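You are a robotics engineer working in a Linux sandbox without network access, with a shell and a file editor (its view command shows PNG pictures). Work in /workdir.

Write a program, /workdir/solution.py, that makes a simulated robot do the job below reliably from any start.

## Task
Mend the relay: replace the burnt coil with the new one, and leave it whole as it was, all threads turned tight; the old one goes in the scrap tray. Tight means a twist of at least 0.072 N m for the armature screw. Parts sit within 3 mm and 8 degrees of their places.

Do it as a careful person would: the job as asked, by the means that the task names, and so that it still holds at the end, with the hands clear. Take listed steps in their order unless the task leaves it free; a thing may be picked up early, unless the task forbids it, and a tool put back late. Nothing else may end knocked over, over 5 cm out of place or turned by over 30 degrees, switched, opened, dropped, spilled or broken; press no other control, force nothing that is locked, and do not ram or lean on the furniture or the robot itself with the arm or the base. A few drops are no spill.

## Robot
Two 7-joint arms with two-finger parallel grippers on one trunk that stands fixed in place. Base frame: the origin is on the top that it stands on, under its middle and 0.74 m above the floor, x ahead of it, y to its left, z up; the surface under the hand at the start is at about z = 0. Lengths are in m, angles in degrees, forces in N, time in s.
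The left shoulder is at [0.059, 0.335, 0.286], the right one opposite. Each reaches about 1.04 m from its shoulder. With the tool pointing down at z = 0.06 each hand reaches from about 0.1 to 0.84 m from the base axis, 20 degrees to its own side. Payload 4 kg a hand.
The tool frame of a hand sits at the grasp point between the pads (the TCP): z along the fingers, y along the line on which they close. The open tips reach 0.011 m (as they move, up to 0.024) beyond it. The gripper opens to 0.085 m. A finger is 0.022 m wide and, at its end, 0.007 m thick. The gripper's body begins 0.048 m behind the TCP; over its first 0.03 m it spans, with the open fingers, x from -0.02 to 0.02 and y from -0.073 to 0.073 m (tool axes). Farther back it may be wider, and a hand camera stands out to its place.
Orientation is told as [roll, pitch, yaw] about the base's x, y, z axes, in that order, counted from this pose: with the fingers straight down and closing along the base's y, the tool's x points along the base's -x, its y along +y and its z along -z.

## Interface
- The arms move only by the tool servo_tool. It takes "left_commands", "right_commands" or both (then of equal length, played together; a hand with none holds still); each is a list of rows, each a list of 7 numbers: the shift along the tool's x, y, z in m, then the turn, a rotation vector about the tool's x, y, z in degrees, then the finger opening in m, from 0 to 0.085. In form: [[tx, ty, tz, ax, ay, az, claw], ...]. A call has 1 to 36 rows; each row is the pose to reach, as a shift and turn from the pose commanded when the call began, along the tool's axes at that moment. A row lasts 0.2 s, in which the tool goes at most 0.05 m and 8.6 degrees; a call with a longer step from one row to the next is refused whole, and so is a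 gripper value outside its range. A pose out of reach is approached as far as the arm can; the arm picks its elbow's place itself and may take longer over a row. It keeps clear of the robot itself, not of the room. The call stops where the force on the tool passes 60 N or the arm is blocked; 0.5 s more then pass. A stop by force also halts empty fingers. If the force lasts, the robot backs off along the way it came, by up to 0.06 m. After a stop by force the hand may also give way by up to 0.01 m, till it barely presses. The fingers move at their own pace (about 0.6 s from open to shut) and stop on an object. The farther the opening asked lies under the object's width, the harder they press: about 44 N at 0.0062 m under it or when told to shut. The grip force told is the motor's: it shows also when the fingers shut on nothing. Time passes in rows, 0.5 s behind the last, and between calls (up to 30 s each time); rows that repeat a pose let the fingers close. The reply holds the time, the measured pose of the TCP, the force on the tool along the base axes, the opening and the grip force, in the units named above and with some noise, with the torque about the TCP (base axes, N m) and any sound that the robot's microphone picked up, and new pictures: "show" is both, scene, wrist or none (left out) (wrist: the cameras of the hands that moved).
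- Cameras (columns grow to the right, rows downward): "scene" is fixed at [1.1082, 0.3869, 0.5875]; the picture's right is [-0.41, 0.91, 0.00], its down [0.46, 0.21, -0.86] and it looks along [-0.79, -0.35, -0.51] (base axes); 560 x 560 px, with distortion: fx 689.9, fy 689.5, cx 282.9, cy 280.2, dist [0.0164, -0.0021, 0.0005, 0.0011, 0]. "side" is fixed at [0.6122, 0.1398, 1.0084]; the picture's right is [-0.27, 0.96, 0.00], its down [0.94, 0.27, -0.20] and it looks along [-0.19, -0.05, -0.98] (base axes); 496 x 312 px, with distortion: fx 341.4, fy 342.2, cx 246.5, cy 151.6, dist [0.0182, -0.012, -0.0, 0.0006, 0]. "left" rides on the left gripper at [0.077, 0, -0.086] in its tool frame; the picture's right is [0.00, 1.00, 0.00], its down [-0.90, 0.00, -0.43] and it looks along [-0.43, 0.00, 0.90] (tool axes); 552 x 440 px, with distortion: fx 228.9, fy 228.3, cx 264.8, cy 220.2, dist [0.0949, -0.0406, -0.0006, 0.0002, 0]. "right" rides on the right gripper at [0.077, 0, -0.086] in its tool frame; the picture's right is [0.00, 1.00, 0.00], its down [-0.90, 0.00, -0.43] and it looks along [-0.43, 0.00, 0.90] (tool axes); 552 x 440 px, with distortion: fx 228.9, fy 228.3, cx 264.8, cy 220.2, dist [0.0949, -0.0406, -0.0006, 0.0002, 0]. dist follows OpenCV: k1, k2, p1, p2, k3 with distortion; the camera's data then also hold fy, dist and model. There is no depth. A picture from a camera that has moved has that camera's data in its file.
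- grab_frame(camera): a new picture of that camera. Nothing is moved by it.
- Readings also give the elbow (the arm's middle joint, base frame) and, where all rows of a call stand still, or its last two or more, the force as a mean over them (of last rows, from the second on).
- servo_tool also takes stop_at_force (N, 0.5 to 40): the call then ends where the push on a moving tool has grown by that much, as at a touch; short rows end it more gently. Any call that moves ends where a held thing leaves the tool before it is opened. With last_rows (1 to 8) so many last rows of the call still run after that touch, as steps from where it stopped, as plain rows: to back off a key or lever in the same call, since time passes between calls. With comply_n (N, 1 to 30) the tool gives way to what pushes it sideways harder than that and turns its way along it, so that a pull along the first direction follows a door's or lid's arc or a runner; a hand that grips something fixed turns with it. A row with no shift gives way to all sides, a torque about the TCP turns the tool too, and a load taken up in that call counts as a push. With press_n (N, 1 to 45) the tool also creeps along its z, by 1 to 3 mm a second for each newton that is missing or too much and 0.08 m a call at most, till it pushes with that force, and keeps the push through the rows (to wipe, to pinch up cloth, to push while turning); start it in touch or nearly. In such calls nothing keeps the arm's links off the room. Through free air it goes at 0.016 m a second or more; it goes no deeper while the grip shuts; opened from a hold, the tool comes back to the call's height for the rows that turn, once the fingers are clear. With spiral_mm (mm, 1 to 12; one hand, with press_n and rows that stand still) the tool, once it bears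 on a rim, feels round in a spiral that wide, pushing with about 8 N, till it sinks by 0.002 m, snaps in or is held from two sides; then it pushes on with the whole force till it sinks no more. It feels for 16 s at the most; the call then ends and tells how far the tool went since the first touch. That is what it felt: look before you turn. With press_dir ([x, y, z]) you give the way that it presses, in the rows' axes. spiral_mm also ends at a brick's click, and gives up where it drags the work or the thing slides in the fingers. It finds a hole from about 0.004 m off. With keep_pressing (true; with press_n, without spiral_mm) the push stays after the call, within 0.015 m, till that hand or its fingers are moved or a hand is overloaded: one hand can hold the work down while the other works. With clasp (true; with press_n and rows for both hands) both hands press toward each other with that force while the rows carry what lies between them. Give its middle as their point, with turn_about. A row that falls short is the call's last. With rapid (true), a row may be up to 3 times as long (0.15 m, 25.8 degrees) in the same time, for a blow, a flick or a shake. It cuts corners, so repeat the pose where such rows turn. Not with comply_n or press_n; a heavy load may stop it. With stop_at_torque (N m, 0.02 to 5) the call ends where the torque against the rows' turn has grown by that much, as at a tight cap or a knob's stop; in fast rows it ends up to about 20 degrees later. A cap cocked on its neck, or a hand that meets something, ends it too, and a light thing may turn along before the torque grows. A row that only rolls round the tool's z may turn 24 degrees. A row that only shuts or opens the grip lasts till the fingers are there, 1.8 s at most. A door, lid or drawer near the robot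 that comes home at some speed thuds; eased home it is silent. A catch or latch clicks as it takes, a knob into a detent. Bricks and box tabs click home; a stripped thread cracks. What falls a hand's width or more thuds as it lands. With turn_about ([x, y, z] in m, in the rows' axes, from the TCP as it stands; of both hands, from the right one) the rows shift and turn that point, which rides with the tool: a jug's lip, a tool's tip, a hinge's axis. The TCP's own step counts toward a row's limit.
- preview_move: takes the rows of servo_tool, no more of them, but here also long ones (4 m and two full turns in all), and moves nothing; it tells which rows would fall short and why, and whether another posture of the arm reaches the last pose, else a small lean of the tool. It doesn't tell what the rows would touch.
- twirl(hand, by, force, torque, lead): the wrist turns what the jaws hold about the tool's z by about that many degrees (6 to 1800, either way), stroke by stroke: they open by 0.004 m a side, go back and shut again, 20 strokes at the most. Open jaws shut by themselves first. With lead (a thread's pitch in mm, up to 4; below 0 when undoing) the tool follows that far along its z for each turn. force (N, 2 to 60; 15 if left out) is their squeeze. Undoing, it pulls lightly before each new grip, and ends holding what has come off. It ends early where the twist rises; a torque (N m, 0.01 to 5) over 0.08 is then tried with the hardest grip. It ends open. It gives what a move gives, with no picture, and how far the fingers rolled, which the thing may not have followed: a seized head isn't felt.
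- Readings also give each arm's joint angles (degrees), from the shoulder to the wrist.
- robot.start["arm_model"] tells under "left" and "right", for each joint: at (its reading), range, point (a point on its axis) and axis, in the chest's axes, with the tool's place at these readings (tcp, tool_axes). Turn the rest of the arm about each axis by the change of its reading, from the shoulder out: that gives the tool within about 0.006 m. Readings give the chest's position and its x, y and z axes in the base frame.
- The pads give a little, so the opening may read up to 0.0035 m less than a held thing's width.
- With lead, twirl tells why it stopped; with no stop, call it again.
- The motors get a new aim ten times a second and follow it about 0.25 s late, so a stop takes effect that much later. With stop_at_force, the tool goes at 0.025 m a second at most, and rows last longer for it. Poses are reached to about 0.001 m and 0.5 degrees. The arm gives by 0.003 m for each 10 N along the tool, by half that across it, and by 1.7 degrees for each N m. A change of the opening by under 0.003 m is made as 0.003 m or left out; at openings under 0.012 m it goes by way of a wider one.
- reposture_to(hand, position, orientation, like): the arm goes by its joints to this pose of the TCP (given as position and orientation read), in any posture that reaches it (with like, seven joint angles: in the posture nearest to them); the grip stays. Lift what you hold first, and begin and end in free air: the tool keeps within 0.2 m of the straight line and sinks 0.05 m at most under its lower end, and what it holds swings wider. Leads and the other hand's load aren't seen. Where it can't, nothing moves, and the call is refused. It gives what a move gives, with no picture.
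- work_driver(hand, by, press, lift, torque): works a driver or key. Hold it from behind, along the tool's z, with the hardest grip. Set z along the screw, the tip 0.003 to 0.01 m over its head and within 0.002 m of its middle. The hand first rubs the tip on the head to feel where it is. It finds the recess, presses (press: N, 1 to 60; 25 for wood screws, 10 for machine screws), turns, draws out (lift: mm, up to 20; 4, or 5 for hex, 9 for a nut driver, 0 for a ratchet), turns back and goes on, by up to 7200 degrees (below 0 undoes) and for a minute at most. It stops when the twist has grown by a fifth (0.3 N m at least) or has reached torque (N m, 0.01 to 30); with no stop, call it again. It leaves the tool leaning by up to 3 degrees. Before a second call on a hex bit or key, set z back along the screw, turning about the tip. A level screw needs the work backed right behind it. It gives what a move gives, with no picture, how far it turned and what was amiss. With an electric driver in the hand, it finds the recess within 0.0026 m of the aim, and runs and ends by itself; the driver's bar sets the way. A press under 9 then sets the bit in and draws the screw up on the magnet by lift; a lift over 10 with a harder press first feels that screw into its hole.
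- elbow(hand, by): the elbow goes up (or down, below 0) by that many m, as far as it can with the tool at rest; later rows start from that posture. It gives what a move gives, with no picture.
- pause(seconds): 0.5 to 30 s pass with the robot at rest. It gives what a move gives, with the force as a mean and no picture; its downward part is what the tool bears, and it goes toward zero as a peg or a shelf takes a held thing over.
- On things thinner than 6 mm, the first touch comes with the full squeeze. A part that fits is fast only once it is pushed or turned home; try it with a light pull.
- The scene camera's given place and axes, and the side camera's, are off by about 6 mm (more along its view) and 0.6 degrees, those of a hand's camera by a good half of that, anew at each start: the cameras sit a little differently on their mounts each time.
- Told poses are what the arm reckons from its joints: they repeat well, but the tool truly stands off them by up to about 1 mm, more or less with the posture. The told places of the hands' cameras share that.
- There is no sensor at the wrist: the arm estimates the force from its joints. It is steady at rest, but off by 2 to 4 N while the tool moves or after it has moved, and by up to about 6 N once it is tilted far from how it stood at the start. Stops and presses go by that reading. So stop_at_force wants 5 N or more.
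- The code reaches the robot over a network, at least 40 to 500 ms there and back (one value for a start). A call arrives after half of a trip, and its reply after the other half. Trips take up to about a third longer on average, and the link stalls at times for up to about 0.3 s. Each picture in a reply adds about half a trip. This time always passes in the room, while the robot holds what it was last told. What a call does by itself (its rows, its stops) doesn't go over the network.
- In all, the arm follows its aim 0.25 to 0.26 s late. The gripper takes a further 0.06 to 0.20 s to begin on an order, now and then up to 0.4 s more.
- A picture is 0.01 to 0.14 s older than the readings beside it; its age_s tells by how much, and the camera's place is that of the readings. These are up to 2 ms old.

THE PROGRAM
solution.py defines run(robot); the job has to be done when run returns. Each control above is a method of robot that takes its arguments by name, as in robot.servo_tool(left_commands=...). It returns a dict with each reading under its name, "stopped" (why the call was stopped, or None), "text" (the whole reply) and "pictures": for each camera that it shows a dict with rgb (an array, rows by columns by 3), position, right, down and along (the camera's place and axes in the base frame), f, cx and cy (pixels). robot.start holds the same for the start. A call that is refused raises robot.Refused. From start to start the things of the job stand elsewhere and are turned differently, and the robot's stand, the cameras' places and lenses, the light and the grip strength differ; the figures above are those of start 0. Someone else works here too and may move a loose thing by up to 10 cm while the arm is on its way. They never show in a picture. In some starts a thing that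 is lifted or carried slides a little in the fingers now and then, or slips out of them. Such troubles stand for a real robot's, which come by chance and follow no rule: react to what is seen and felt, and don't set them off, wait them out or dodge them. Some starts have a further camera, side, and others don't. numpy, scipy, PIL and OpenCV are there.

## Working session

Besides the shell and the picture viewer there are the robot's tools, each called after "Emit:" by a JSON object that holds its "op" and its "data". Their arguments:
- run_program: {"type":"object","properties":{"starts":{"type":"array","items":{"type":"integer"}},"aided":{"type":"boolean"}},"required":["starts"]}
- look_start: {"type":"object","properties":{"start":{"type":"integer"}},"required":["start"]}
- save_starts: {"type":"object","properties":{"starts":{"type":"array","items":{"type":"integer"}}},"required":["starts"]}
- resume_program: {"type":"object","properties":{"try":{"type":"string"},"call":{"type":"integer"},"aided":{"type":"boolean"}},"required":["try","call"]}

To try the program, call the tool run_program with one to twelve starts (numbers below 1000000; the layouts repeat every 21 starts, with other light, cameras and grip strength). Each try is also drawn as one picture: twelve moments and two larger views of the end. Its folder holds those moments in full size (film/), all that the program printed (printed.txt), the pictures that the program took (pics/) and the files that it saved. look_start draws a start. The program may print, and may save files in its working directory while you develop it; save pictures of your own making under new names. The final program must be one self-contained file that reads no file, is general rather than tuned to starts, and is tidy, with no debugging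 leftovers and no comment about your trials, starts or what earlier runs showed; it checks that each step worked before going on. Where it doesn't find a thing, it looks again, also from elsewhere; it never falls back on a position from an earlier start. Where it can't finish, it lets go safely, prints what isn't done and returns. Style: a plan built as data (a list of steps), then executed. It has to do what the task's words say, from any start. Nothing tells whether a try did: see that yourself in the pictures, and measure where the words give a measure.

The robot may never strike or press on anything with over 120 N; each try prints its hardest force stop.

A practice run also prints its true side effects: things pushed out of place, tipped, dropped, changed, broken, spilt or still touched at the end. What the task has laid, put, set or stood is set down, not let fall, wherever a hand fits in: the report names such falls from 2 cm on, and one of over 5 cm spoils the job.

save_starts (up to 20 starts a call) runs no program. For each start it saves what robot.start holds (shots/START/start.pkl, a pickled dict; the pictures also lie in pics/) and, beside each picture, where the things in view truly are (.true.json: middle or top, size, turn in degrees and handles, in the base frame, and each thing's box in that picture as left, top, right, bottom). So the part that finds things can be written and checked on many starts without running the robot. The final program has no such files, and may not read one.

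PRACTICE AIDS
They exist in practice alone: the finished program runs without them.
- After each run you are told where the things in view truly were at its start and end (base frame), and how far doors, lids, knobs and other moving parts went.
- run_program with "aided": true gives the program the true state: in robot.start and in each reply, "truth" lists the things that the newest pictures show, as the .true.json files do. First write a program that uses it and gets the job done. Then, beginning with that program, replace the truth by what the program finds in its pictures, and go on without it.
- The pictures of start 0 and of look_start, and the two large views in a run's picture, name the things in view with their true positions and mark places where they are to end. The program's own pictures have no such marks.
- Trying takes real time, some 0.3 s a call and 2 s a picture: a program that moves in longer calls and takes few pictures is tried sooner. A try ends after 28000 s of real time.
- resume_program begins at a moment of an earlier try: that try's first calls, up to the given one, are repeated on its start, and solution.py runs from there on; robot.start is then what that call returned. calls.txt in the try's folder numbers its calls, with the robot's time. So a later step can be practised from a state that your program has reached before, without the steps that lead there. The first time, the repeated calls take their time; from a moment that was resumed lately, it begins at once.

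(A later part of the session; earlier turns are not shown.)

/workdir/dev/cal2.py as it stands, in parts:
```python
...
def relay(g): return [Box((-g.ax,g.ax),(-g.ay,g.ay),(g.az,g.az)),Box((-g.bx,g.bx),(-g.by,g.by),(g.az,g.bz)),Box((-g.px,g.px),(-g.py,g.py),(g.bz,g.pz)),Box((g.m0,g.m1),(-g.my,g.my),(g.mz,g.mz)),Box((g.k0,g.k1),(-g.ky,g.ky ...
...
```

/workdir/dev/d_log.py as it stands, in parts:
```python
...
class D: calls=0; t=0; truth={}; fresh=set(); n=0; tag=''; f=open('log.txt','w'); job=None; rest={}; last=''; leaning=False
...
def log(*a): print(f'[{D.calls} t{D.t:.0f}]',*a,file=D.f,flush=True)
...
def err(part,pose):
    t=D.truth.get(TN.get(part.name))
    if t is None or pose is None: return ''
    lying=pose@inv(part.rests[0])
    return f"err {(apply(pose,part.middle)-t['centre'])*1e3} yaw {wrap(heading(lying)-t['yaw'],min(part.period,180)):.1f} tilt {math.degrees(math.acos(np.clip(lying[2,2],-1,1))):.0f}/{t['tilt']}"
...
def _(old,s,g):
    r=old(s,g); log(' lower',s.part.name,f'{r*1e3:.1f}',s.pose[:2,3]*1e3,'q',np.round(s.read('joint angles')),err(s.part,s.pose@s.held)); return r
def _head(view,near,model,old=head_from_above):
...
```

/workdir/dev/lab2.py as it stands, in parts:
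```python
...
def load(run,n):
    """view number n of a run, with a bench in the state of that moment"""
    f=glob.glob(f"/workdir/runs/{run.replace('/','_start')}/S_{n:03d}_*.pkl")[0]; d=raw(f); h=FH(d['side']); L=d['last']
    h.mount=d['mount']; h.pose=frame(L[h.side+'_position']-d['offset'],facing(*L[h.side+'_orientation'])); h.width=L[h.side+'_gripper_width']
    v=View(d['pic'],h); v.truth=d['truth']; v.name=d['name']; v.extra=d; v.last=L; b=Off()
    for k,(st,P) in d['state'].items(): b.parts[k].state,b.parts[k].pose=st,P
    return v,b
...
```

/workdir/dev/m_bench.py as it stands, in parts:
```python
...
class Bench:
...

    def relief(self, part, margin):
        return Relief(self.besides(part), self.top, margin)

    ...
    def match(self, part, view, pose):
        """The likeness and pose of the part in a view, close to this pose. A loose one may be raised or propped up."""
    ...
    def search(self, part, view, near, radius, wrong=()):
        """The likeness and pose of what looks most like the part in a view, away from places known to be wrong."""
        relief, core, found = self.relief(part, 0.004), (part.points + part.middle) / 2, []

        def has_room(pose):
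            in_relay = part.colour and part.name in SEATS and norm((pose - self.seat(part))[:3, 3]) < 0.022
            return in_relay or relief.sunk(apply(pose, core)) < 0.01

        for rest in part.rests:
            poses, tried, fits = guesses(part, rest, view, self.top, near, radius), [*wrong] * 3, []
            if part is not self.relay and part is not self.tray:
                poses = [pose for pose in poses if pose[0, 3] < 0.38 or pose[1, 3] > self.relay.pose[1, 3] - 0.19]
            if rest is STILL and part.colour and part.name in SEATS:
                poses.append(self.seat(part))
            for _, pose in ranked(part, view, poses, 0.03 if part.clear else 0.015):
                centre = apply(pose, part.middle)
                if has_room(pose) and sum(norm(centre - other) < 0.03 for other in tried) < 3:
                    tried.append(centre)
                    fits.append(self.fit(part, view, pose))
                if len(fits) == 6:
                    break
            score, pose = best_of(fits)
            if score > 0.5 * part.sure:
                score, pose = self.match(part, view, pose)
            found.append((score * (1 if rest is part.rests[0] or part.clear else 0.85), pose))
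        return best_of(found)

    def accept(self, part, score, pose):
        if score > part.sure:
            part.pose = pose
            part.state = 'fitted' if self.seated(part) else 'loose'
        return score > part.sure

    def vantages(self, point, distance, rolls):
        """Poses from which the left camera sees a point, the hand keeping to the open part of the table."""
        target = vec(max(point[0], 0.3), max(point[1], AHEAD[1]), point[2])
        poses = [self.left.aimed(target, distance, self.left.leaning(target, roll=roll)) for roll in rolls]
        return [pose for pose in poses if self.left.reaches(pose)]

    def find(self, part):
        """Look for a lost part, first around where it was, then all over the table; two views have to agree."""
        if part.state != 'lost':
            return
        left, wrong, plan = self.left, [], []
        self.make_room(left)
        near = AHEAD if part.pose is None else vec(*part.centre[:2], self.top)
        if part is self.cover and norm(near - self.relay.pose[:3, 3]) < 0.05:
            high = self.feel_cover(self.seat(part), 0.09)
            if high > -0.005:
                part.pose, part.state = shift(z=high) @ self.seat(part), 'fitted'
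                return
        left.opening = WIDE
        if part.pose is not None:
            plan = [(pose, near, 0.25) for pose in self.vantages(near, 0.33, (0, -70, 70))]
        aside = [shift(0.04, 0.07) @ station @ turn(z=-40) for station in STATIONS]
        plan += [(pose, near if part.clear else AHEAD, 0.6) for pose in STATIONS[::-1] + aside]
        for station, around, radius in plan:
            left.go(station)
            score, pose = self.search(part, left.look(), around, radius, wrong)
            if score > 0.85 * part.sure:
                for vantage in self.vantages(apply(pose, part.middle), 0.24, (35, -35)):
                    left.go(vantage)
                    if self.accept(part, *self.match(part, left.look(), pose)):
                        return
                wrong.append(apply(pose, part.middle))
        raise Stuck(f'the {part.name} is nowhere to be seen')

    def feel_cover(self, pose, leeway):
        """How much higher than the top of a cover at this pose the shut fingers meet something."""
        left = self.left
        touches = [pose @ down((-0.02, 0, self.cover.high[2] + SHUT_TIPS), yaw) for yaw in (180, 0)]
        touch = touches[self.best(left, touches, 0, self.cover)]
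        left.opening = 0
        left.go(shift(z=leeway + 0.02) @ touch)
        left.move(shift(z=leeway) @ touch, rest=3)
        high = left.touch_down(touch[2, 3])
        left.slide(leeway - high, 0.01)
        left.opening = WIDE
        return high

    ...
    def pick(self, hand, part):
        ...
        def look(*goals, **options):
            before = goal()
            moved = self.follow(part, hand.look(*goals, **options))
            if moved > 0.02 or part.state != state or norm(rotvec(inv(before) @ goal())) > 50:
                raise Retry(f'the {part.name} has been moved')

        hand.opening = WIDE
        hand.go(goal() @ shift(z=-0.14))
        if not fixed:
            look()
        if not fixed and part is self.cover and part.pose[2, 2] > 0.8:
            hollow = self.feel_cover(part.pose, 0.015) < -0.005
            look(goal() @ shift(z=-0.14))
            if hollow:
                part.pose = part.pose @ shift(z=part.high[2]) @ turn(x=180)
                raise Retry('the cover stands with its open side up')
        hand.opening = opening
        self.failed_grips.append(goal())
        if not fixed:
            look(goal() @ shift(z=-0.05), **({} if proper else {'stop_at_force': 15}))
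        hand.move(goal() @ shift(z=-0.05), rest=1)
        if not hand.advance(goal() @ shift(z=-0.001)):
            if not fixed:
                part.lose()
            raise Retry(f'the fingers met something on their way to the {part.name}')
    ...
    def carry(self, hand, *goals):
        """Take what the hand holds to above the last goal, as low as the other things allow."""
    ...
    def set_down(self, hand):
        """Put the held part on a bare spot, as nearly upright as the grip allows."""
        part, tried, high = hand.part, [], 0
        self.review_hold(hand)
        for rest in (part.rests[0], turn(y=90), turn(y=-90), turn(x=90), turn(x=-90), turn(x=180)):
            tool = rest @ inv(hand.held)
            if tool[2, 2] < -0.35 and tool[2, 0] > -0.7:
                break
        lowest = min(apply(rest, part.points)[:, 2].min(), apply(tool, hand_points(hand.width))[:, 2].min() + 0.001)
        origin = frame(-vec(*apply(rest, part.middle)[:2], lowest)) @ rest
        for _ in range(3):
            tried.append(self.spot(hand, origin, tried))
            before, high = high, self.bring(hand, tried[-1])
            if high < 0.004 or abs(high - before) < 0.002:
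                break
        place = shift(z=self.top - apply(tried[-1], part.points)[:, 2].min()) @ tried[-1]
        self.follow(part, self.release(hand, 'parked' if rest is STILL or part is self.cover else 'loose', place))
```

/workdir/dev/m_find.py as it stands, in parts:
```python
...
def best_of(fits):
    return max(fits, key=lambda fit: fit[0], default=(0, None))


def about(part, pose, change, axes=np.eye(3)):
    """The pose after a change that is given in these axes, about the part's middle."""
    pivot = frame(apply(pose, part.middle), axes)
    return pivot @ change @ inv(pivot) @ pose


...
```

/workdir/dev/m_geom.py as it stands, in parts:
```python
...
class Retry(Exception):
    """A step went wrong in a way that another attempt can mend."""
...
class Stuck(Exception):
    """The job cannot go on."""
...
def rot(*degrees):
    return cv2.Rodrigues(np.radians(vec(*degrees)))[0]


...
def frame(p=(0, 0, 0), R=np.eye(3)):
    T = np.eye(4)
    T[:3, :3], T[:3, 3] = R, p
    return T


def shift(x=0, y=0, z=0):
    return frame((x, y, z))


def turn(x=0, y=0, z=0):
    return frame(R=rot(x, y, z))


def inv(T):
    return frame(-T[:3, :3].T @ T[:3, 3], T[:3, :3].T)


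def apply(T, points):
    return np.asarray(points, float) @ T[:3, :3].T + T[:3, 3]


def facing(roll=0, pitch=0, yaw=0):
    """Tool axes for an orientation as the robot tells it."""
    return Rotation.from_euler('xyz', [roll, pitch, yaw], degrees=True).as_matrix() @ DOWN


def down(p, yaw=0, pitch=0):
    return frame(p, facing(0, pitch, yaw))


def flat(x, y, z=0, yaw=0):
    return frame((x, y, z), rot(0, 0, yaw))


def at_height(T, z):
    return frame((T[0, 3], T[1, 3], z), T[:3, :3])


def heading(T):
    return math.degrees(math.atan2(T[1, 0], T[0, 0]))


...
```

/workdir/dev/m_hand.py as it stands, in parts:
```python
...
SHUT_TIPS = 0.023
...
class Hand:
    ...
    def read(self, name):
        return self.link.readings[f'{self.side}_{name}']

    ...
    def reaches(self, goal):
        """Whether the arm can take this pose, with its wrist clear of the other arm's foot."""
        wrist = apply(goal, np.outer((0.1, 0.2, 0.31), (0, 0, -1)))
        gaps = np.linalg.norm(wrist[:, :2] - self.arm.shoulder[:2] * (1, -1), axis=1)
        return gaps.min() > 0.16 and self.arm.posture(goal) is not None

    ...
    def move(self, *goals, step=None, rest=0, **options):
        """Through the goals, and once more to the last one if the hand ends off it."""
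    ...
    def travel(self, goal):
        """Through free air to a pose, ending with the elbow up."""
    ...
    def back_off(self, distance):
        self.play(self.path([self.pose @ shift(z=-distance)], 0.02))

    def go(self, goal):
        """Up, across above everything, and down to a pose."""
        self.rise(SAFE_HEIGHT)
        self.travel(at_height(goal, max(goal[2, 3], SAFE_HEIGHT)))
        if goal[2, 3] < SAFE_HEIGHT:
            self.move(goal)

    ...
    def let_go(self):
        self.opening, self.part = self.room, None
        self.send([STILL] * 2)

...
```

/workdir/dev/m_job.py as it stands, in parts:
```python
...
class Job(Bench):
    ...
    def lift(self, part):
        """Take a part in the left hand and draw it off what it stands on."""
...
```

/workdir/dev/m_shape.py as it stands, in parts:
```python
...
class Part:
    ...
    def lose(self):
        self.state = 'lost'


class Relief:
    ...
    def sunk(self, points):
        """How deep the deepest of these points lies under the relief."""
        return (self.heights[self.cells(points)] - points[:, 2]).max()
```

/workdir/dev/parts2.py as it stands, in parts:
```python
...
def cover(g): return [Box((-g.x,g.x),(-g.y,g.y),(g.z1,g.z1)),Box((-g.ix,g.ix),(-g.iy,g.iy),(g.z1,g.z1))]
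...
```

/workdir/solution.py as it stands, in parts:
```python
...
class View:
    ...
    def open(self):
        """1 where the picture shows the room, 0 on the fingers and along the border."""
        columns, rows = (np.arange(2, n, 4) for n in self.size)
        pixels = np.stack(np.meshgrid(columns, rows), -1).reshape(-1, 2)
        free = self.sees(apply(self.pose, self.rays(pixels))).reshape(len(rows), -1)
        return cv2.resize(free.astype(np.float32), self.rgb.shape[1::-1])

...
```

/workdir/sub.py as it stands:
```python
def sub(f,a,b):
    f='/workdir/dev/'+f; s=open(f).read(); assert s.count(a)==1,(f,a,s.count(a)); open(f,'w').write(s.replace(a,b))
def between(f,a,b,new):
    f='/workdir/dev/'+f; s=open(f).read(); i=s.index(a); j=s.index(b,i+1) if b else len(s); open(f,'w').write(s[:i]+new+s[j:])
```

View /workdir/m.png

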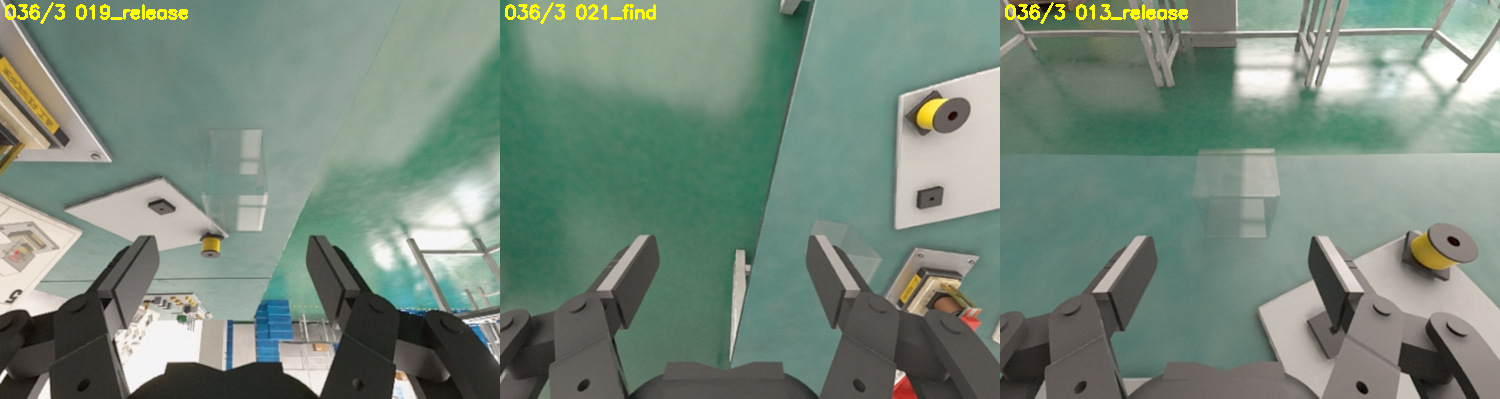

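```bash
cd /workdir && cat > /tmp/e2.py <<'EOF'
from sub import *
sub('m_bench.py', "                poses = [pose for pose in poses if pose[0, 3] < 0.38 or pose[1, 3] > self.relay.pose[1, 3] - 0.19]\n",
 "                poses = [pose for pose in poses if self.in_work_area(apply(pose, part.middle))]\n")
sub('m_bench.py', "    def relief(self, part, margin):\n", '''    def in_work_area(self, point):
        """Whether a point is over the table and not at the leaflet, which shows pictures of the parts."""
        aside = point[1] - self.relay.pose[1, 3]
        return aside < 0.3 and (aside > -0.19 or point[0] < 0.38)

    def relief(self, part, margin):
''')
sub('m_bench.py', "            return in_relay or relief.sunk(apply(pose, core)) < 0.01\n", "            return in_relay or relief.sunk(apply(pose, core)) < 0.01\n")
between('m_bench.py', "            if score > 0.85 * part.sure:\n", "    def feel_cover", '''            if score > 0.8 * part.sure:
                for vantage in self.vantages(apply(pose, part.middle), 0.24, (35, -35)):
                    left.go(vantage)
                    doubtful.append(self.match(part, left.look(), pose))
                    if self.accept(part, *doubtful[-1]):
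                        return
                wrong.append(apply(pose, part.middle))
        score, pose = best_of(doubtful)
        if not self.accept(part, 1.2 * score, pose):
            raise Stuck(f'the {part.name} is nowhere to be seen')

''')
sub('m_bench.py', "left, wrong, plan = self.left, [], []", "left, plan, wrong, doubtful = self.left, [], [], []")
between('m_bench.py', "        for rest in (part.rests[0], turn(y=90)", "        lowest = min(apply(rest", '''
        def trouble(rest):
            lean, _, plumb = (rest @ inv(hand.held))[2, :3]
            return plumb > -0.35 or lean < -0.7, rest is not part.rests[0], plumb < -0.7

        rest = min((part.rests[0], turn(y=90), turn(y=-90), turn(x=90), turn(x=-90), turn(x=180)), key=trouble)
        tool = rest @ inv(hand.held)
''')
sub('m_bench.py', '''part is self.cover and part.pose[2, 2] > 0.8:''', '''part is self.cover and abs(part.pose[2, 2]) > 0.8:''')
sub('m_bench.py', '''            if hollow:
                part.pose = part.pose @ shift(z=part.high[2]) @ turn(x=180)
                raise Retry('the cover stands with its open side up')
''', '''            if hollow == (part.pose[2, 2] > 0):
                part.pose = about(part, part.pose, turn(x=180), part.pose[:3, :3])
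                raise Retry('the cover stands the other way up')
''')
sub('m_bench.py', "        touches = [pose @ down((-0.02, 0, self.cover.high[2] + SHUT_TIPS), yaw) for yaw in (180, 0)]\n",
'''        middle = flat(*apply(pose, self.cover.middle), heading(pose))
        touches = [middle @ down((-0.02, 0, self.cover.middle[2] + SHUT_TIPS), yaw) for yaw in (180, 0)]
''')
sub('d_log.py', "r=old(s,g); log(' lower',s.part.name,f'{r*1e3:.1f}',s.pose[:2,3]*1e3,'q',np.round(s.read('joint angles')),err(s.part,s.pose@s.held)); return r",
 "r=old(s,g); log(' lower',s.part and s.part.name,f'{r*1e3:.1f}',s.pose[:2,3]*1e3,'q',np.round(s.read('joint angles')),s.part and err(s.part,s.pose@s.held)); return r")
EOF
./py /tmp/e2.py; cat > dev/x_cover.py <<'EOF'

# ---- development only: let the cover fall in some way, then mend that
def _drop_cover(job):
    if D.tag: return
    L,c=job.left,job.cover; job.lift(c)
    rng=np.random.default_rng(int(abs(job.relay.pose[0,3])*1e6)%9973); kind=rng.integers(3)
    x,y=job.relay.pose[:2,3]
    p=(rng.uniform(.45,.62),y+rng.uniform(.14,.18),0.075)
    job.carry(L,down(p,180))
    while True:
        G=frame((p[0],p[1],(.12,.075,.16)[kind]),rot(0,0,rng.uniform(-30,30))@rot(0,-60,0)@facing(0,0,(90,180,-90)[kind]))
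        if L.reaches(G) and L.reaches(at_height(G,.17)): break
    L.move(at_height(L.pose,.17)); L.travel(at_height(G,.17)); L.move(G)
    D.tag='dropped'; log('DROP',kind); L.let_go(); c.lose(); L.back_off(.1)
PLAN=[PLAN[0],('drop',_drop_cover),PLAN[1],PLAN[-2],PLAN[-1]]
MOST_SETBACKS=9
def print(*a,old=print): old(str(a[0])[:90],*a[1:]) if str(a[0]).startswith(('Not','The','calls')) else None
EOF
./mk d_log.py x_cover.py
```

```text
2063 solution.py
```

Emit:
{"op": "run_program", "data": {"starts": [1,3,5,6,7,9], "aided": true}}

```text
start 1: the program crashed; ended at 0 s after 0 calls; force stops 0; side effects: none; picture: runs/037_start1/film.png
truly, at the start (base frame, m): coil middle [0.71, 0.095, 0.029], turned 120.0 degrees; relay armature middle [0.502, 0.07, 0.084], turned 180.0 degrees; armature screw middle [0.475, 0.07, 0.077], turned 180.0 degrees; relay cover middle [0.5, 0.07, 0.06], turned 180.0 degrees; burnt coil middle [0.506, 0.07, 0.053], turned 180.0 degrees; scrap tray top [0.178, 0.007, 0.004], turned 171.0 degrees; leaflet middle [0.401, -0.2, 0.133], turned 170.0 degrees; scrap tray middle [0.178, 0.007, 0.015], turned 171.0 degrees; cross screwdriver middle [0.188, 0.196, 0.015], turned -14.0 degrees
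truly, at the end (base frame, m): coil middle [0.71, 0.095, 0.029], turned 120.0 degrees; relay armature middle [0.502, 0.07, 0.084], turned 180.0 degrees; armature screw middle [0.475, 0.07, 0.077], turned 180.0 degrees; relay cover middle [0.5, 0.07, 0.06], turned 180.0 degrees; burnt coil middle [0.506, 0.07, 0.053], turned 180.0 degrees; scrap tray top [0.178, 0.007, 0.004], turned 171.0 degrees; leaflet middle [0.401, -0.2, 0.133], turned 170.0 degrees; scrap tray middle [0.178, 0.007, 0.015], turned 171.0 degrees; cross screwdriver middle [0.188, 0.196, 0.015], turned -14.0 degrees
Traceback (most recent call last):
  File "solution.py", line 2046, in run
    old(robot); log('END',{n:(t['centre'],t['yaw'],t['tilt']) for n,t in D.truth.items()}); print('calls',D.calls,'time',D.t)
    ~~~^^^^^^^
  File "solution.py", line 1902, in run
    job, setbacks = Job(robot), [0] * len(PLAN)
                    ~~~^^^^^^^
  File "solution.py", line 1955, in <lambda>
    old=getattr(cls,name); setattr(cls,name,lambda s,*a,**k:f(old,s,*a,**k))
                                                            ~^^^^^^^^^^^^^^
  File "solution.py", line 1981, in _
    def _(old,s,robot): old(s,robot); D.job=s; note(robot.start); pickle.dump({k:robot.start[k] for k in('arm_model','chest position')},open('model.pkl','wb'))
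                                               ~~~~^^^^^^^^^^^^^
  File "solution.py", line 1946, in note
    log('AT' if old is None else 'MOVED',n,x['centre'],'yaw',x['yaw'],'tilt',x['tilt'])
    ~~~^^^^^^^^^^^^^^^^^^^^^^^^^^^^^^^^^^^^^^^^^^^^^^^^^^^^^^^^^^^^^^^^^^^^^^^^^^^^^^^^
  File "solution.py", line 1929, in log
    def log(*a): print(f'[{D.calls} t{D.t:.0f}]',*a,file=D.f,flush=True)
                 ~~~~~^^^^^^^^^^^^^^^^^^^^^^^^^^^^^^^^^^^^^^^^^^^^^^^^^^
TypeError: print() got an unexpected keyword argument 'file'

start 3: the program crashed; ended at 0 s after 0 calls; force stops 0; side effects: none; picture: runs/037_start3/film.png
truly, at the start (base frame, m): coil middle [0.825, 0.22, 0.029], turned -122.0 degrees; relay armature middle [0.552, 0.07, 0.084], turned 180.0 degrees; armature screw middle [0.525, 0.07, 0.077], turned 180.0 degrees; relay cover middle [0.55, 0.07, 0.06], turned 180.0 degrees; burnt coil middle [0.556, 0.07, 0.053], turned 180.0 degrees; scrap tray top [0.28, -0.044, 0.004], turned 174.0 degrees; leaflet middle [0.654, -0.182, 0.133], turned -161.0 degrees; scrap tray middle [0.28, -0.044, 0.015], turned 174.0 degrees; cross screwdriver middle [0.243, 0.083, 0.015], turned -11.0 degrees
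truly, at the end (base frame, m): coil middle [0.825, 0.22, 0.029], turned -122.0 degrees; relay armature middle [0.552, 0.07, 0.084], turned 180.0 degrees; armature screw middle [0.525, 0.07, 0.077], turned 180.0 degrees; relay cover middle [0.55, 0.07, 0.06], turned 180.0 degrees; burnt coil middle [0.556, 0.07, 0.053], turned 180.0 degrees; scrap tray top [0.28, -0.044, 0.004], turned 174.0 degrees; leaflet middle [0.654, -0.182, 0.133], turned -161.0 degrees; scrap tray middle [0.28, -0.044, 0.015], turned 174.0 degrees; cross screwdriver middle [0.243, 0.083, 0.015], turned -11.0 degrees
Traceback (most recent call last):
  File "solution.py", line 2046, in run
    old(robot); log('END',{n:(t['centre'],t['yaw'],t['tilt']) for n,t in D.truth.items()}); print('calls',D.calls,'time',D.t)
    ~~~^^^^^^^
  File "solution.py", line 1902, in run
    job, setbacks = Job(robot), [0] * len(PLAN)
                    ~~~^^^^^^^
  File "solution.py", line 1955, in <lambda>
    old=getattr(cls,name); setattr(cls,name,lambda s,*a,**k:f(old,s,*a,**k))
                                                            ~^^^^^^^^^^^^^^
  File "solution.py", line 1981, in _
    def _(old,s,robot): old(s,robot); D.job=s; note(robot.start); pickle.dump({k:robot.start[k] for k in('arm_model','chest position')},open('model.pkl','wb'))
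                                               ~~~~^^^^^^^^^^^^^
  File "solution.py", line 1946, in note
    log('AT' if old is None else 'MOVED',n,x['centre'],'yaw',x['yaw'],'tilt',x['tilt'])
    ~~~^^^^^^^^^^^^^^^^^^^^^^^^^^^^^^^^^^^^^^^^^^^^^^^^^^^^^^^^^^^^^^^^^^^^^^^^^^^^^^^^
  File "solution.py", line 1929, in log
    def log(*a): print(f'[{D.calls} t{D.t:.0f}]',*a,file=D.f,flush=True)
                 ~~~~~^^^^^^^^^^^^^^^^^^^^^^^^^^^^^^^^^^^^^^^^^^^^^^^^^^
TypeError: print() got an unexpected keyword argument 'file'

start 5: the program crashed; ended at 0 s after 0 calls; force stops 0; side effects: none; picture: runs/037_start5/film.png
truly, at the start (base frame, m): coil middle [0.692, 0.152, 0.029], turned 61.0 degrees; relay armature middle [0.502, 0.12, 0.084], turned 180.0 degrees; armature screw middle [0.475, 0.12, 0.077], turned 180.0 degrees; relay cover middle [0.5, 0.12, 0.06], turned 180.0 degrees; burnt coil middle [0.506, 0.12, 0.053], turned 180.0 degrees; scrap tray top [0.229, -0.014, 0.004], turned -163.0 degrees; scrap tray middle [0.229, -0.014, 0.015], turned -163.0 degrees; leaflet middle [0.63, -0.154, 0.133], turned 163.0 degrees
truly, at the end (base frame, m): coil middle [0.692, 0.152, 0.029], turned 61.0 degrees; relay armature middle [0.502, 0.12, 0.084], turned 180.0 degrees; armature screw middle [0.475, 0.12, 0.077], turned 180.0 degrees; relay cover middle [0.5, 0.12, 0.06], turned 180.0 degrees; burnt coil middle [0.506, 0.12, 0.053], turned 180.0 degrees; scrap tray top [0.229, -0.014, 0.004], turned -163.0 degrees; scrap tray middle [0.229, -0.014, 0.015], turned -163.0 degrees; leaflet middle [0.63, -0.154, 0.133], turned 163.0 degrees
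Traceback (most recent call last):
  File "solution.py", line 2046, in run
    old(robot); log('END',{n:(t['centre'],t['yaw'],t['tilt']) for n,t in D.truth.items()}); print('calls',D.calls,'time',D.t)
    ~~~^^^^^^^
  File "solution.py", line 1902, in run
    job, setbacks = Job(robot), [0] * len(PLAN)
                    ~~~^^^^^^^
  File "solution.py", line 1955, in <lambda>
    old=getattr(cls,name); setattr(cls,name,lambda s,*a,**k:f(old,s,*a,**k))
                                                            ~^^^^^^^^^^^^^^
  File "solution.py", line 1981, in _
    def _(old,s,robot): old(s,robot); D.job=s; note(robot.start); pickle.dump({k:robot.start[k] for k in('arm_model','chest position')},open('model.pkl','wb'))
                                               ~~~~^^^^^^^^^^^^^
  File "solution.py", line 1946, in note
    log('AT' if old is None else 'MOVED',n,x['centre'],'yaw',x['yaw'],'tilt',x['tilt'])
    ~~~^^^^^^^^^^^^^^^^^^^^^^^^^^^^^^^^^^^^^^^^^^^^^^^^^^^^^^^^^^^^^^^^^^^^^^^^^^^^^^^^
  File "solution.py", line 1929, in log
    def log(*a): print(f'[{D.calls} t{D.t:.0f}]',*a,file=D.f,flush=True)
                 ~~~~~^^^^^^^^^^^^^^^^^^^^^^^^^^^^^^^^^^^^^^^^^^^^^^^^^^
TypeError: print() got an unexpected keyword argument 'file'

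start 6: the program crashed; ended at 0 s after 0 calls; force stops 0; side effects: none; picture: runs/037_start6/film.png
truly, at the start (base frame, m): coil middle [0.691, 0.051, 0.021], turned -112.0 degrees; relay armature middle [0.552, 0.07, 0.084], turned -180.0 degrees; armature screw middle [0.525, 0.07, 0.077], turned -180.0 degrees; relay cover middle [0.55, 0.07, 0.06], turned -180.0 degrees; burnt coil middle [0.556, 0.07, 0.053], turned -180.0 degrees; scrap tray top [0.232, 0.01, 0.004], turned -170.0 degrees; leaflet middle [0.436, -0.235, 0.133], turned -168.0 degrees; cross screwdriver middle [0.314, 0.207, 0.015], turned 15.0 degrees; scrap tray middle [0.232, 0.01, 0.015], turned -170.0 degrees
truly, at the end (base frame, m): coil middle [0.691, 0.051, 0.021], turned -112.0 degrees; relay armature middle [0.552, 0.07, 0.084], turned -180.0 degrees; armature screw middle [0.525, 0.07, 0.077], turned -180.0 degrees; relay cover middle [0.55, 0.07, 0.06], turned -180.0 degrees; burnt coil middle [0.556, 0.07, 0.053], turned -180.0 degrees; scrap tray top [0.232, 0.01, 0.004], turned -170.0 degrees; leaflet middle [0.436, -0.235, 0.133], turned -168.0 degrees; cross screwdriver middle [0.314, 0.207, 0.015], turned 15.0 degrees; scrap tray middle [0.232, 0.01, 0.015], turned -170.0 degrees
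Traceback (most recent call last):
  File "solution.py", line 2046, in run
    old(robot); log('END',{n:(t['centre'],t['yaw'],t['tilt']) for n,t in D.truth.items()}); print('calls',D.calls,'time',D.t)
    ~~~^^^^^^^
  File "solution.py", line 1902, in run
    job, setbacks = Job(robot), [0] * len(PLAN)
                    ~~~^^^^^^^
  File "solution.py", line 1955, in <lambda>
    old=getattr(cls,name); setattr(cls,name,lambda s,*a,**k:f(old,s,*a,**k))
                                                            ~^^^^^^^^^^^^^^
  File "solution.py", line 1981, in _
    def _(old,s,robot): old(s,robot); D.job=s; note(robot.start); pickle.dump({k:robot.start[k] for k in('arm_model','chest position')},open('model.pkl','wb'))
                                               ~~~~^^^^^^^^^^^^^
  File "solution.py", line 1946, in note
    log('AT' if old is None else 'MOVED',n,x['centre'],'yaw',x['yaw'],'tilt',x['tilt'])
    ~~~^^^^^^^^^^^^^^^^^^^^^^^^^^^^^^^^^^^^^^^^^^^^^^^^^^^^^^^^^^^^^^^^^^^^^^^^^^^^^^^^
  File "solution.py", line 1929, in log
    def log(*a): print(f'[{D.calls} t{D.t:.0f}]',*a,file=D.f,flush=True)
                 ~~~~~^^^^^^^^^^^^^^^^^^^^^^^^^^^^^^^^^^^^^^^^^^^^^^^^^^
TypeError: print() got an unexpected keyword argument 'file'

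start 7: the program crashed; ended at 0 s after 0 calls; force stops 0; side effects: none; picture: runs/037_start7/film.png
truly, at the start (base frame, m): coil middle [0.843, 0.182, 0.021], turned -175.0 degrees; relay armature middle [0.502, 0.07, 0.084], turned 180.0 degrees; armature screw middle [0.475, 0.07, 0.077], turned 180.0 degrees; relay cover middle [0.5, 0.07, 0.06], turned 180.0 degrees; burnt coil middle [0.506, 0.07, 0.053], turned 180.0 degrees; scrap tray top [0.329, -0.003, 0.004], turned 169.0 degrees; leaflet middle [0.46, -0.241, 0.133], turned -166.0 degrees; scrap tray middle [0.329, -0.003, 0.015], turned 169.0 degrees; cross screwdriver middle [0.228, 0.203, 0.015], turned -25.0 degrees
truly, at the end (base frame, m): coil middle [0.843, 0.182, 0.021], turned -175.0 degrees; relay armature middle [0.502, 0.07, 0.084], turned 180.0 degrees; armature screw middle [0.475, 0.07, 0.077], turned 180.0 degrees; relay cover middle [0.5, 0.07, 0.06], turned 180.0 degrees; burnt coil middle [0.506, 0.07, 0.053], turned 180.0 degrees; scrap tray top [0.329, -0.003, 0.004], turned 169.0 degrees; leaflet middle [0.46, -0.241, 0.133], turned -166.0 degrees; scrap tray middle [0.329, -0.003, 0.015], turned 169.0 degrees; cross screwdriver middle [0.228, 0.203, 0.015], turned -25.0 degrees
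Traceback (most recent call last):
  File "solution.py", line 2046, in run
    old(robot); log('END',{n:(t['centre'],t['yaw'],t['tilt']) for n,t in D.truth.items()}); print('calls',D.calls,'time',D.t)
    ~~~^^^^^^^
  File "solution.py", line 1902, in run
    job, setbacks = Job(robot), [0] * len(PLAN)
                    ~~~^^^^^^^
  File "solution.py", line 1955, in <lambda>
    old=getattr(cls,name); setattr(cls,name,lambda s,*a,**k:f(old,s,*a,**k))
                                                            ~^^^^^^^^^^^^^^
  File "solution.py", line 1981, in _
    def _(old,s,robot): old(s,robot); D.job=s; note(robot.start); pickle.dump({k:robot.start[k] for k in('arm_model','chest position')},open('model.pkl','wb'))
                                               ~~~~^^^^^^^^^^^^^
  File "solution.py", line 1946, in note
    log('AT' if old is None else 'MOVED',n,x['centre'],'yaw',x['yaw'],'tilt',x['tilt'])
    ~~~^^^^^^^^^^^^^^^^^^^^^^^^^^^^^^^^^^^^^^^^^^^^^^^^^^^^^^^^^^^^^^^^^^^^^^^^^^^^^^^^
  File "solution.py", line 1929, in log
    def log(*a): print(f'[{D.calls} t{D.t:.0f}]',*a,file=D.f,flush=True)
                 ~~~~~^^^^^^^^^^^^^^^^^^^^^^^^^^^^^^^^^^^^^^^^^^^^^^^^^^
TypeError: print() got an unexpected keyword argument 'file'

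start 9: the program crashed; ended at 0 s after 0 calls; force stops 0; side effects: none; picture: runs/037_start9/film.png
truly, at the start (base frame, m): coil middle [0.79, 0.258, 0.021], turned -97.0 degrees; relay armature middle [0.402, 0.07, 0.084], turned 180.0 degrees; armature screw middle [0.375, 0.07, 0.077], turned 180.0 degrees; relay cover middle [0.4, 0.07, 0.06], turned 180.0 degrees; burnt coil middle [0.406, 0.07, 0.053], turned 180.0 degrees; scrap tray top [0.14, 0.002, 0.004], turned 166.0 degrees; leaflet middle [0.406, -0.237, 0.133], turned -165.0 degrees; scrap tray middle [0.14, 0.002, 0.015], turned 166.0 degrees; cross screwdriver middle [0.167, 0.129, 0.015], turned -12.0 degrees
truly, at the end (base frame, m): coil middle [0.79, 0.258, 0.021], turned -97.0 degrees; relay armature middle [0.402, 0.07, 0.084], turned 180.0 degrees; armature screw middle [0.375, 0.07, 0.077], turned 180.0 degrees; relay cover middle [0.4, 0.07, 0.06], turned 180.0 degrees; burnt coil middle [0.406, 0.07, 0.053], turned 180.0 degrees; scrap tray top [0.14, 0.002, 0.004], turned 166.0 degrees; leaflet middle [0.406, -0.237, 0.133], turned -165.0 degrees; scrap tray middle [0.14, 0.002, 0.015], turned 166.0 degrees; cross screwdriver middle [0.167, 0.129, 0.015], turned -12.0 degrees
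Traceback (most recent call last):
  File "solution.py", line 2046, in run
    old(robot); log('END',{n:(t['centre'],t['yaw'],t['tilt']) for n,t in D.truth.items()}); print('calls',D.calls,'time',D.t)
    ~~~^^^^^^^
  File "solution.py", line 1902, in run
    job, setbacks = Job(robot), [0] * len(PLAN)
                    ~~~^^^^^^^
  File "solution.py", line 1955, in <lambda>
    old=getattr(cls,name); setattr(cls,name,lambda s,*a,**k:f(old,s,*a,**k))
                                                            ~^^^^^^^^^^^^^^
  File "solution.py", line 1981, in _
    def _(old,s,robot): old(s,robot); D.job=s; note(robot.start); pickle.dump({k:robot.start[k] for k in('arm_model','chest position')},open('model.pkl','wb'))
                                               ~~~~^^^^^^^^^^^^^
  File "solution.py", line 1946, in note
    log('AT' if old is None else 'MOVED',n,x['centre'],'yaw',x['yaw'],'tilt',x['tilt'])
    ~~~^^^^^^^^^^^^^^^^^^^^^^^^^^^^^^^^^^^^^^^^^^^^^^^^^^^^^^^^^^^^^^^^^^^^^^^^^^^^^^^^
  File "solution.py", line 1929, in log
    def log(*a): print(f'[{D.calls} t{D.t:.0f}]',*a,file=D.f,flush=True)
                 ~~~~~^^^^^^^^^^^^^^^^^^^^^^^^^^^^^^^^^^^^^^^^^^^^^^^^^^
TypeError: print() got an unexpected keyword argument 'file'
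```

```bash
cd /workdir && sed -i '/^def print(/d' dev/x_cover.py && cat >> dev/d_log.py <<'EOF'
def print(*a,old=print,**k):
    if k or str(a[0]).startswith(('Not','The','calls')): old(*a,**k)
EOF
cat > dev/smoke.py <<'EOF'
import pickle,runpy,os,glob
os.makedirs('/tmp/smoke',exist_ok=True); os.chdir('/tmp/smoke')
class Done(BaseException): pass
class R:
    start=pickle.load(open('/workdir/shots/0/start.pkl','rb'))
    class Refused(Exception): pass
    def __getattr__(s,k):
        def f(**a): raise Done
        return f
R.start['truth']=[dict(name='coil',centre=[0,0,0],yaw=0,tilt=0)]
try: runpy.run_path('/workdir/solution.py')['run'](R())
except Done: print('smoke ok')
EOF
echo 'python dev/smoke.py' >> mk; ./mk d_log.py x_cover.py
```

```text
2064 solution.py
smoke ok
```

Emit:
{"op": "run_program", "data": {"starts": [1,3,5,6,7,9], "aided": true}}

```text
start 1: the program ran to its end; ended at 512 s after 150 calls; force stops 0; side effects: none; picture: runs/038_start1/film.png
truly, at the start (base frame, m): coil middle [0.71, 0.095, 0.029], turned 120.0 degrees; relay armature middle [0.502, 0.07, 0.084], turned 180.0 degrees; armature screw middle [0.475, 0.07, 0.077], turned 180.0 degrees; relay cover middle [0.5, 0.07, 0.06], turned 180.0 degrees; burnt coil middle [0.506, 0.07, 0.053], turned 180.0 degrees; scrap tray top [0.178, 0.007, 0.004], turned 171.0 degrees; leaflet middle [0.401, -0.2, 0.133], turned 170.0 degrees; scrap tray middle [0.178, 0.007, 0.015], turned 171.0 degrees; cross screwdriver middle [0.188, 0.196, 0.015], turned -14.0 degrees
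truly, at the end (base frame, m): coil middle [0.71, 0.095, 0.029], turned 120.0 degrees; relay armature middle [0.502, 0.07, 0.084], turned 180.0 degrees; armature screw middle [0.475, 0.07, 0.077], turned 180.0 degrees; relay cover middle [0.5, 0.07, 0.06], turned 180.0 degrees; burnt coil middle [0.506, 0.07, 0.053], turned 180.0 degrees; scrap tray top [0.178, 0.007, 0.004], turned 171.0 degrees; leaflet middle [0.401, -0.2, 0.133], turned 170.0 degrees
The relay is mended.
calls 150 time 512.2

start 3: the program ran to its end; ended at 302 s after 98 calls; force stops 0; side effects: none; picture: runs/038_start3/film.png
truly, at the start (base frame, m): coil middle [0.825, 0.22, 0.029], turned -122.0 degrees; relay armature middle [0.552, 0.07, 0.084], turned 180.0 degrees; armature screw middle [0.525, 0.07, 0.077], turned 180.0 degrees; relay cover middle [0.55, 0.07, 0.06], turned 180.0 degrees; burnt coil middle [0.556, 0.07, 0.053], turned 180.0 degrees; scrap tray top [0.28, -0.044, 0.004], turned 174.0 degrees; leaflet middle [0.654, -0.182, 0.133], turned -161.0 degrees; scrap tray middle [0.28, -0.044, 0.015], turned 174.0 degrees; cross screwdriver middle [0.243, 0.083, 0.015], turned -11.0 degrees
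truly, at the end (base frame, m): coil middle [0.825, 0.22, 0.029], turned -122.0 degrees; relay armature middle [0.552, 0.07, 0.084], turned 180.0 degrees; armature screw middle [0.525, 0.07, 0.077], turned 180.0 degrees; relay cover middle [0.55, 0.07, 0.06], turned -1.0 degrees; burnt coil middle [0.556, 0.07, 0.053], turned 180.0 degrees; scrap tray top [0.28, -0.044, 0.004], turned 174.0 degrees; leaflet middle [0.654, -0.182, 0.133], turned -161.0 degrees
The relay is mended.
calls 98 time 301.6

start 5: the program ran to its end; ended at 524 s after 170 calls; force stops 0; side effects: none; picture: runs/038_start5/film.png
truly, at the start (base frame, m): coil middle [0.692, 0.152, 0.029], turned 61.0 degrees; relay armature middle [0.502, 0.12, 0.084], turned 180.0 degrees; armature screw middle [0.475, 0.12, 0.077], turned 180.0 degrees; relay cover middle [0.5, 0.12, 0.06], turned 180.0 degrees; burnt coil middle [0.506, 0.12, 0.053], turned 180.0 degrees; scrap tray top [0.229, -0.014, 0.004], turned -163.0 degrees; scrap tray middle [0.229, -0.014, 0.015], turned -163.0 degrees; leaflet middle [0.63, -0.154, 0.133], turned 163.0 degrees
truly, at the end (base frame, m): coil middle [0.692, 0.152, 0.029], turned 61.0 degrees; relay armature middle [0.502, 0.12, 0.084], turned 180.0 degrees; armature screw middle [0.475, 0.12, 0.077], turned 180.0 degrees; relay cover middle [0.562, 0.302, 0.036], turned 90.0 degrees; burnt coil middle [0.506, 0.12, 0.053], turned 180.0 degrees; scrap tray top [0.229, -0.014, 0.004], turned -163.0 degrees; kitting board middle [0.721, 0.184, 0.008], turned 178.0 degrees; leaflet middle [0.63, -0.154, 0.133], turned 163.0 degrees
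Not done: snap the cover on; take the hands clear
calls 170 time 523.8

start 6: the program ran to its end; ended at 328 s after 78 calls; force stops 0; side effects: relay cover on the floor; picture: runs/038_start6/film.png
truly, at the start (base frame, m): coil middle [0.691, 0.051, 0.021], turned -112.0 degrees; relay armature middle [0.552, 0.07, 0.084], turned -180.0 degrees; armature screw middle [0.525, 0.07, 0.077], turned -180.0 degrees; relay cover middle [0.55, 0.07, 0.06], turned -180.0 degrees; burnt coil middle [0.556, 0.07, 0.053], turned -180.0 degrees; scrap tray top [0.232, 0.01, 0.004], turned -170.0 degrees; leaflet middle [0.436, -0.235, 0.133], turned -168.0 degrees; cross screwdriver middle [0.314, 0.207, 0.015], turned 15.0 degrees; scrap tray middle [0.232, 0.01, 0.015], turned -170.0 degrees
truly, at the end (base frame, m): 
Not done: take the cover off; snap the cover on; take the hands clear
calls 77 time 327.7

start 7: the program ran to its end; ended at 708 s after 223 calls; force stops 0; side effects: none; picture: runs/038_start7/film.png
truly, at the start (base frame, m): coil middle [0.843, 0.182, 0.021], turned -175.0 degrees; relay armature middle [0.502, 0.07, 0.084], turned 180.0 degrees; armature screw middle [0.475, 0.07, 0.077], turned 180.0 degrees; relay cover middle [0.5, 0.07, 0.06], turned 180.0 degrees; burnt coil middle [0.506, 0.07, 0.053], turned 180.0 degrees; scrap tray top [0.329, -0.003, 0.004], turned 169.0 degrees; leaflet middle [0.46, -0.241, 0.133], turned -166.0 degrees; scrap tray middle [0.329, -0.003, 0.015], turned 169.0 degrees; cross screwdriver middle [0.228, 0.203, 0.015], turned -25.0 degrees
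truly, at the end (base frame, m): coil middle [0.843, 0.182, 0.021], turned -175.0 degrees; relay armature middle [0.502, 0.07, 0.084], turned 180.0 degrees; armature screw middle [0.475, 0.07, 0.077], turned 180.0 degrees; relay cover middle [0.64, 0.29, 0.036], turned -90.0 degrees; burnt coil middle [0.506, 0.07, 0.053], turned 180.0 degrees; scrap tray top [0.329, -0.003, 0.004], turned 169.0 degrees; leaflet middle [0.46, -0.241, 0.133], turned -166.0 degrees; kitting board middle [0.78, 0.03, 0.008], turned 180.0 degrees
Not done: snap the cover on; take the hands clear
calls 223 time 707.4

start 9: the program ran to its end; ended at 270 s after 91 calls; force stops 0; side effects: none; picture: runs/038_start9/film.png
truly, at the start (base frame, m): coil middle [0.79, 0.258, 0.021], turned -97.0 degrees; relay armature middle [0.402, 0.07, 0.084], turned 180.0 degrees; armature screw middle [0.375, 0.07, 0.077], turned 180.0 degrees; relay cover middle [0.4, 0.07, 0.06], turned 180.0 degrees; burnt coil middle [0.406, 0.07, 0.053], turned 180.0 degrees; scrap tray top [0.14, 0.002, 0.004], turned 166.0 degrees; leaflet middle [0.406, -0.237, 0.133], turned -165.0 degrees; scrap tray middle [0.14, 0.002, 0.015], turned 166.0 degrees; cross screwdriver middle [0.167, 0.129, 0.015], turned -12.0 degrees
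truly, at the end (base frame, m): coil middle [0.79, 0.258, 0.021], turned -97.0 degrees; relay armature middle [0.402, 0.07, 0.084], turned 180.0 degrees; armature screw middle [0.375, 0.07, 0.077], turned 180.0 degrees; relay cover middle [0.4, 0.07, 0.06], turned 180.0 degrees; burnt coil middle [0.406, 0.07, 0.053], turned 180.0 degrees; scrap tray top [0.14, 0.002, 0.004], turned 166.0 degrees; leaflet middle [0.406, -0.237, 0.133], turned -165.0 degrees
The relay is mended.
calls 91 time 269.7
```

```bash
cd /workdir && for s in 1 5 7; do echo "# $s"; W=120 ./lg 038/$s 22 | grep -E "AT relay cover|MOVED relay cover|TROUBLE|lower|SLIDE|DROP|heard" | sed "s/relay cover//; s/\['.*//; s/ q \[.*\] / /" | cut -c1-100; done
```

```text
# 1
[24 t126] DROP 1
[25 t127] AT  [0.52, 0.228, 0.044] yaw -150.0 tilt 90
[47 t205] lower cover 1.7 [640.8 260.5] yaw 0.1 tilt 0/180
[57 t245] lower None -12.2 [640.6 269.5] None
[60 t255] TROUBLE Retry the cover stands the other way up 
[69 t283] lower None -12.3 [640.5 267.5] None
[78 t304] AT  [0.64, 0.289, 0.036] yaw 90.0 tilt 180
[79 t306] TROUBLE Retry the cover has to be stood up first 
[83 t321] lower cover -4.1 [620.1 268.3] yaw 33.8 tilt 90/90
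[84 t323] AT  [0.621, 0.289, 0.044] yaw -90.0 tilt 90
[97 t353] TROUBLE Retry the cover has to be stood up first 
[103 t370] lower cover -1.0 [621.2 260.5] yaw -0.1 tilt 0/0
[104 t372] AT  [0.622, 0.29, 0.036] yaw -90.0 tilt 0
[114 t401] lower None 2.2 [621. 310.4] None
[117 t410] TROUBLE Retry the cover has been moved 
[125 t445] lower None 2.1 [623.5 309.7] None
[143 t494] lower cover 7.2 [498.8 69.8] yaw 0.1 tilt 0/0
[145 t502] TEXT 
[146 t504] AT  [0.5, 0.07, 0.06] yaw 180.0 tilt 0
# 5
[24 t111] DROP 0
[25 t113] AT  [0.592, 0.3, 0.036] yaw 80.0 tilt 0
[37 t152] MOVED  [0.517, 0.338, 0.036] yaw 83.0 tilt 0
[39 t160] lower None -11.6 [588.6 280.3] None
[41 t163] TROUBLE Retry the cover has been moved 
[49 t188] lower None 2.3 [514.7 318.5] None
[66 t220] lower cover 6.1 [599.9 339.2] yaw 0.2 tilt 1/0
[73 t231] lower cover 6.5 [561. 299.8] yaw 0.1 tilt 0/1
[74 t233] AT  [0.561, 0.302, 0.036] yaw 90.0 tilt 0
[84 t266] lower None 2.3 [560.9 282.9] None
[88 t280] TROUBLE Retry the cover has been moved 
[96 t302] lower None 2.1 [560.9 281.8] None
[98 t305] TROUBLE Retry the cover has been moved 
[101 t310] TROUBLE Retry the cover has been moved 
[109 t325] lower None 2.4 [561. 282.6] None
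[112 t333] TROUBLE Retry the cover has been moved 
[120 t364] lower None 2.2 [561.4 282.7] None
[123 t373] TROUBLE Retry the cover has been moved 
[131 t395] lower None 2.0 [561. 283.1] None
[133 t398] TROUBLE Retry the cover has been moved 
[141 t430] lower None 2.0 [561.4 282.6] None
[144 t439] TROUBLE Retry the cover has been moved 
[152 t460] lower None 2.2 [561.5 282.] None
[154 t463] TROUBLE Retry the cover has been moved 
[162 t495] lower None 2.1 [561. 282.6] None
[166 t509] TROUBLE Retry the cover has been moved 
[169 t521] TROUBLE Retry the cover has been moved 
# 7
[22 t100] TEXT 
[23 t103] SLIDE  left [-37.38 -23.65 67.18] belief [0.58 0. 14.41] yaw 159.0 tilt 90 z 0.028
[24 t105] AT  [0.516, 0.192, 0.028] yaw 159.0 tilt 90
[43 t165] SLIDE  left [10.82 -20.25 76.51] belief [-18.63 0. 27.] yaw -121.0 tilt 90 z 0.028
[44 t167] AT  [0.554, 0.186, 0.028] yaw -121.0 tilt 90
[61 t226] SLIDE  left [-5.18 -0.34 41.93] belief [-19.39 0. 26.49] yaw -179.0 tilt 90 z 0.053
[63 t241] SLIDE  left [0.53 -0.07 41.64] belief [-19.39 0. 26.49] yaw 12.0 tilt 31 z 0.149
[64 t242] DROP 0
[65 t244] AT  [0.64, 0.165, 0.028] yaw 75.0 tilt 90
[87 t315] lower cover -2.3 [640. 255.4] yaw 34.9 tilt 90/90
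[88 t317] AT  [0.64, 0.271, 0.044] yaw -180.0 tilt 90
[101 t351] TROUBLE Retry the cover has to be stood up first 
[102 t359] SLIDE  left [-5.12 0.23 37.92] belief [-3.48 0. 35.98] yaw 90.0 tilt 177 z 0.062
[106 t368] lower cover 4.1 [619.8 299.3] yaw -0.2 tilt 179/178
[113 t381] lower cover 4.9 [580.4 259.1] yaw 0.1 tilt 180/177
[124 t413] lower None -12.9 [580. 206.4] None
[133 t433] AT  [0.58, 0.228, 0.036] yaw 90.0 tilt 180
[134 t435] TROUBLE Retry the cover has to be stood up first 
[135 t438] TROUBLE Slipped the cover slipped from the left hand 
[149 t496] lower None -11.8 [596.5 224.9] None
[152 t506] TROUBLE Retry the cover stands the other way up 
[160 t531] lower None -12.7 [597.2 223.] None
[169 t552] AT  [0.595, 0.244, 0.036] yaw 91.0 tilt 180
[170 t554] TROUBLE Retry the cover has to be stood up first 
[176 t570] lower cover -2.7 [639.4 248.9] yaw -52.0 tilt 90/90
[177 t572] AT  [0.639, 0.27, 0.044] yaw -90.0 tilt 90
[190 t601] TROUBLE Retry the cover has to be stood up first 
[193 t613] lower cover -1.7 [640.4 259.6] yaw 0.1 tilt 0/0
[194 t615] AT  [0.64, 0.29, 0.036] yaw -90.0 tilt 0
[203 t642] lower None 1.8 [640.2 311.] None
[206 t650] TROUBLE Retry the cover has been moved 
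[213 t682] lower None 1.8 [644.1 310.7] None
[216 t691] TROUBLE Retry the cover has been moved 
[219 t698] TROUBLE Retry the cover has been moved 
[222 t704] TROUBLE Retry the cover has been moved 
```

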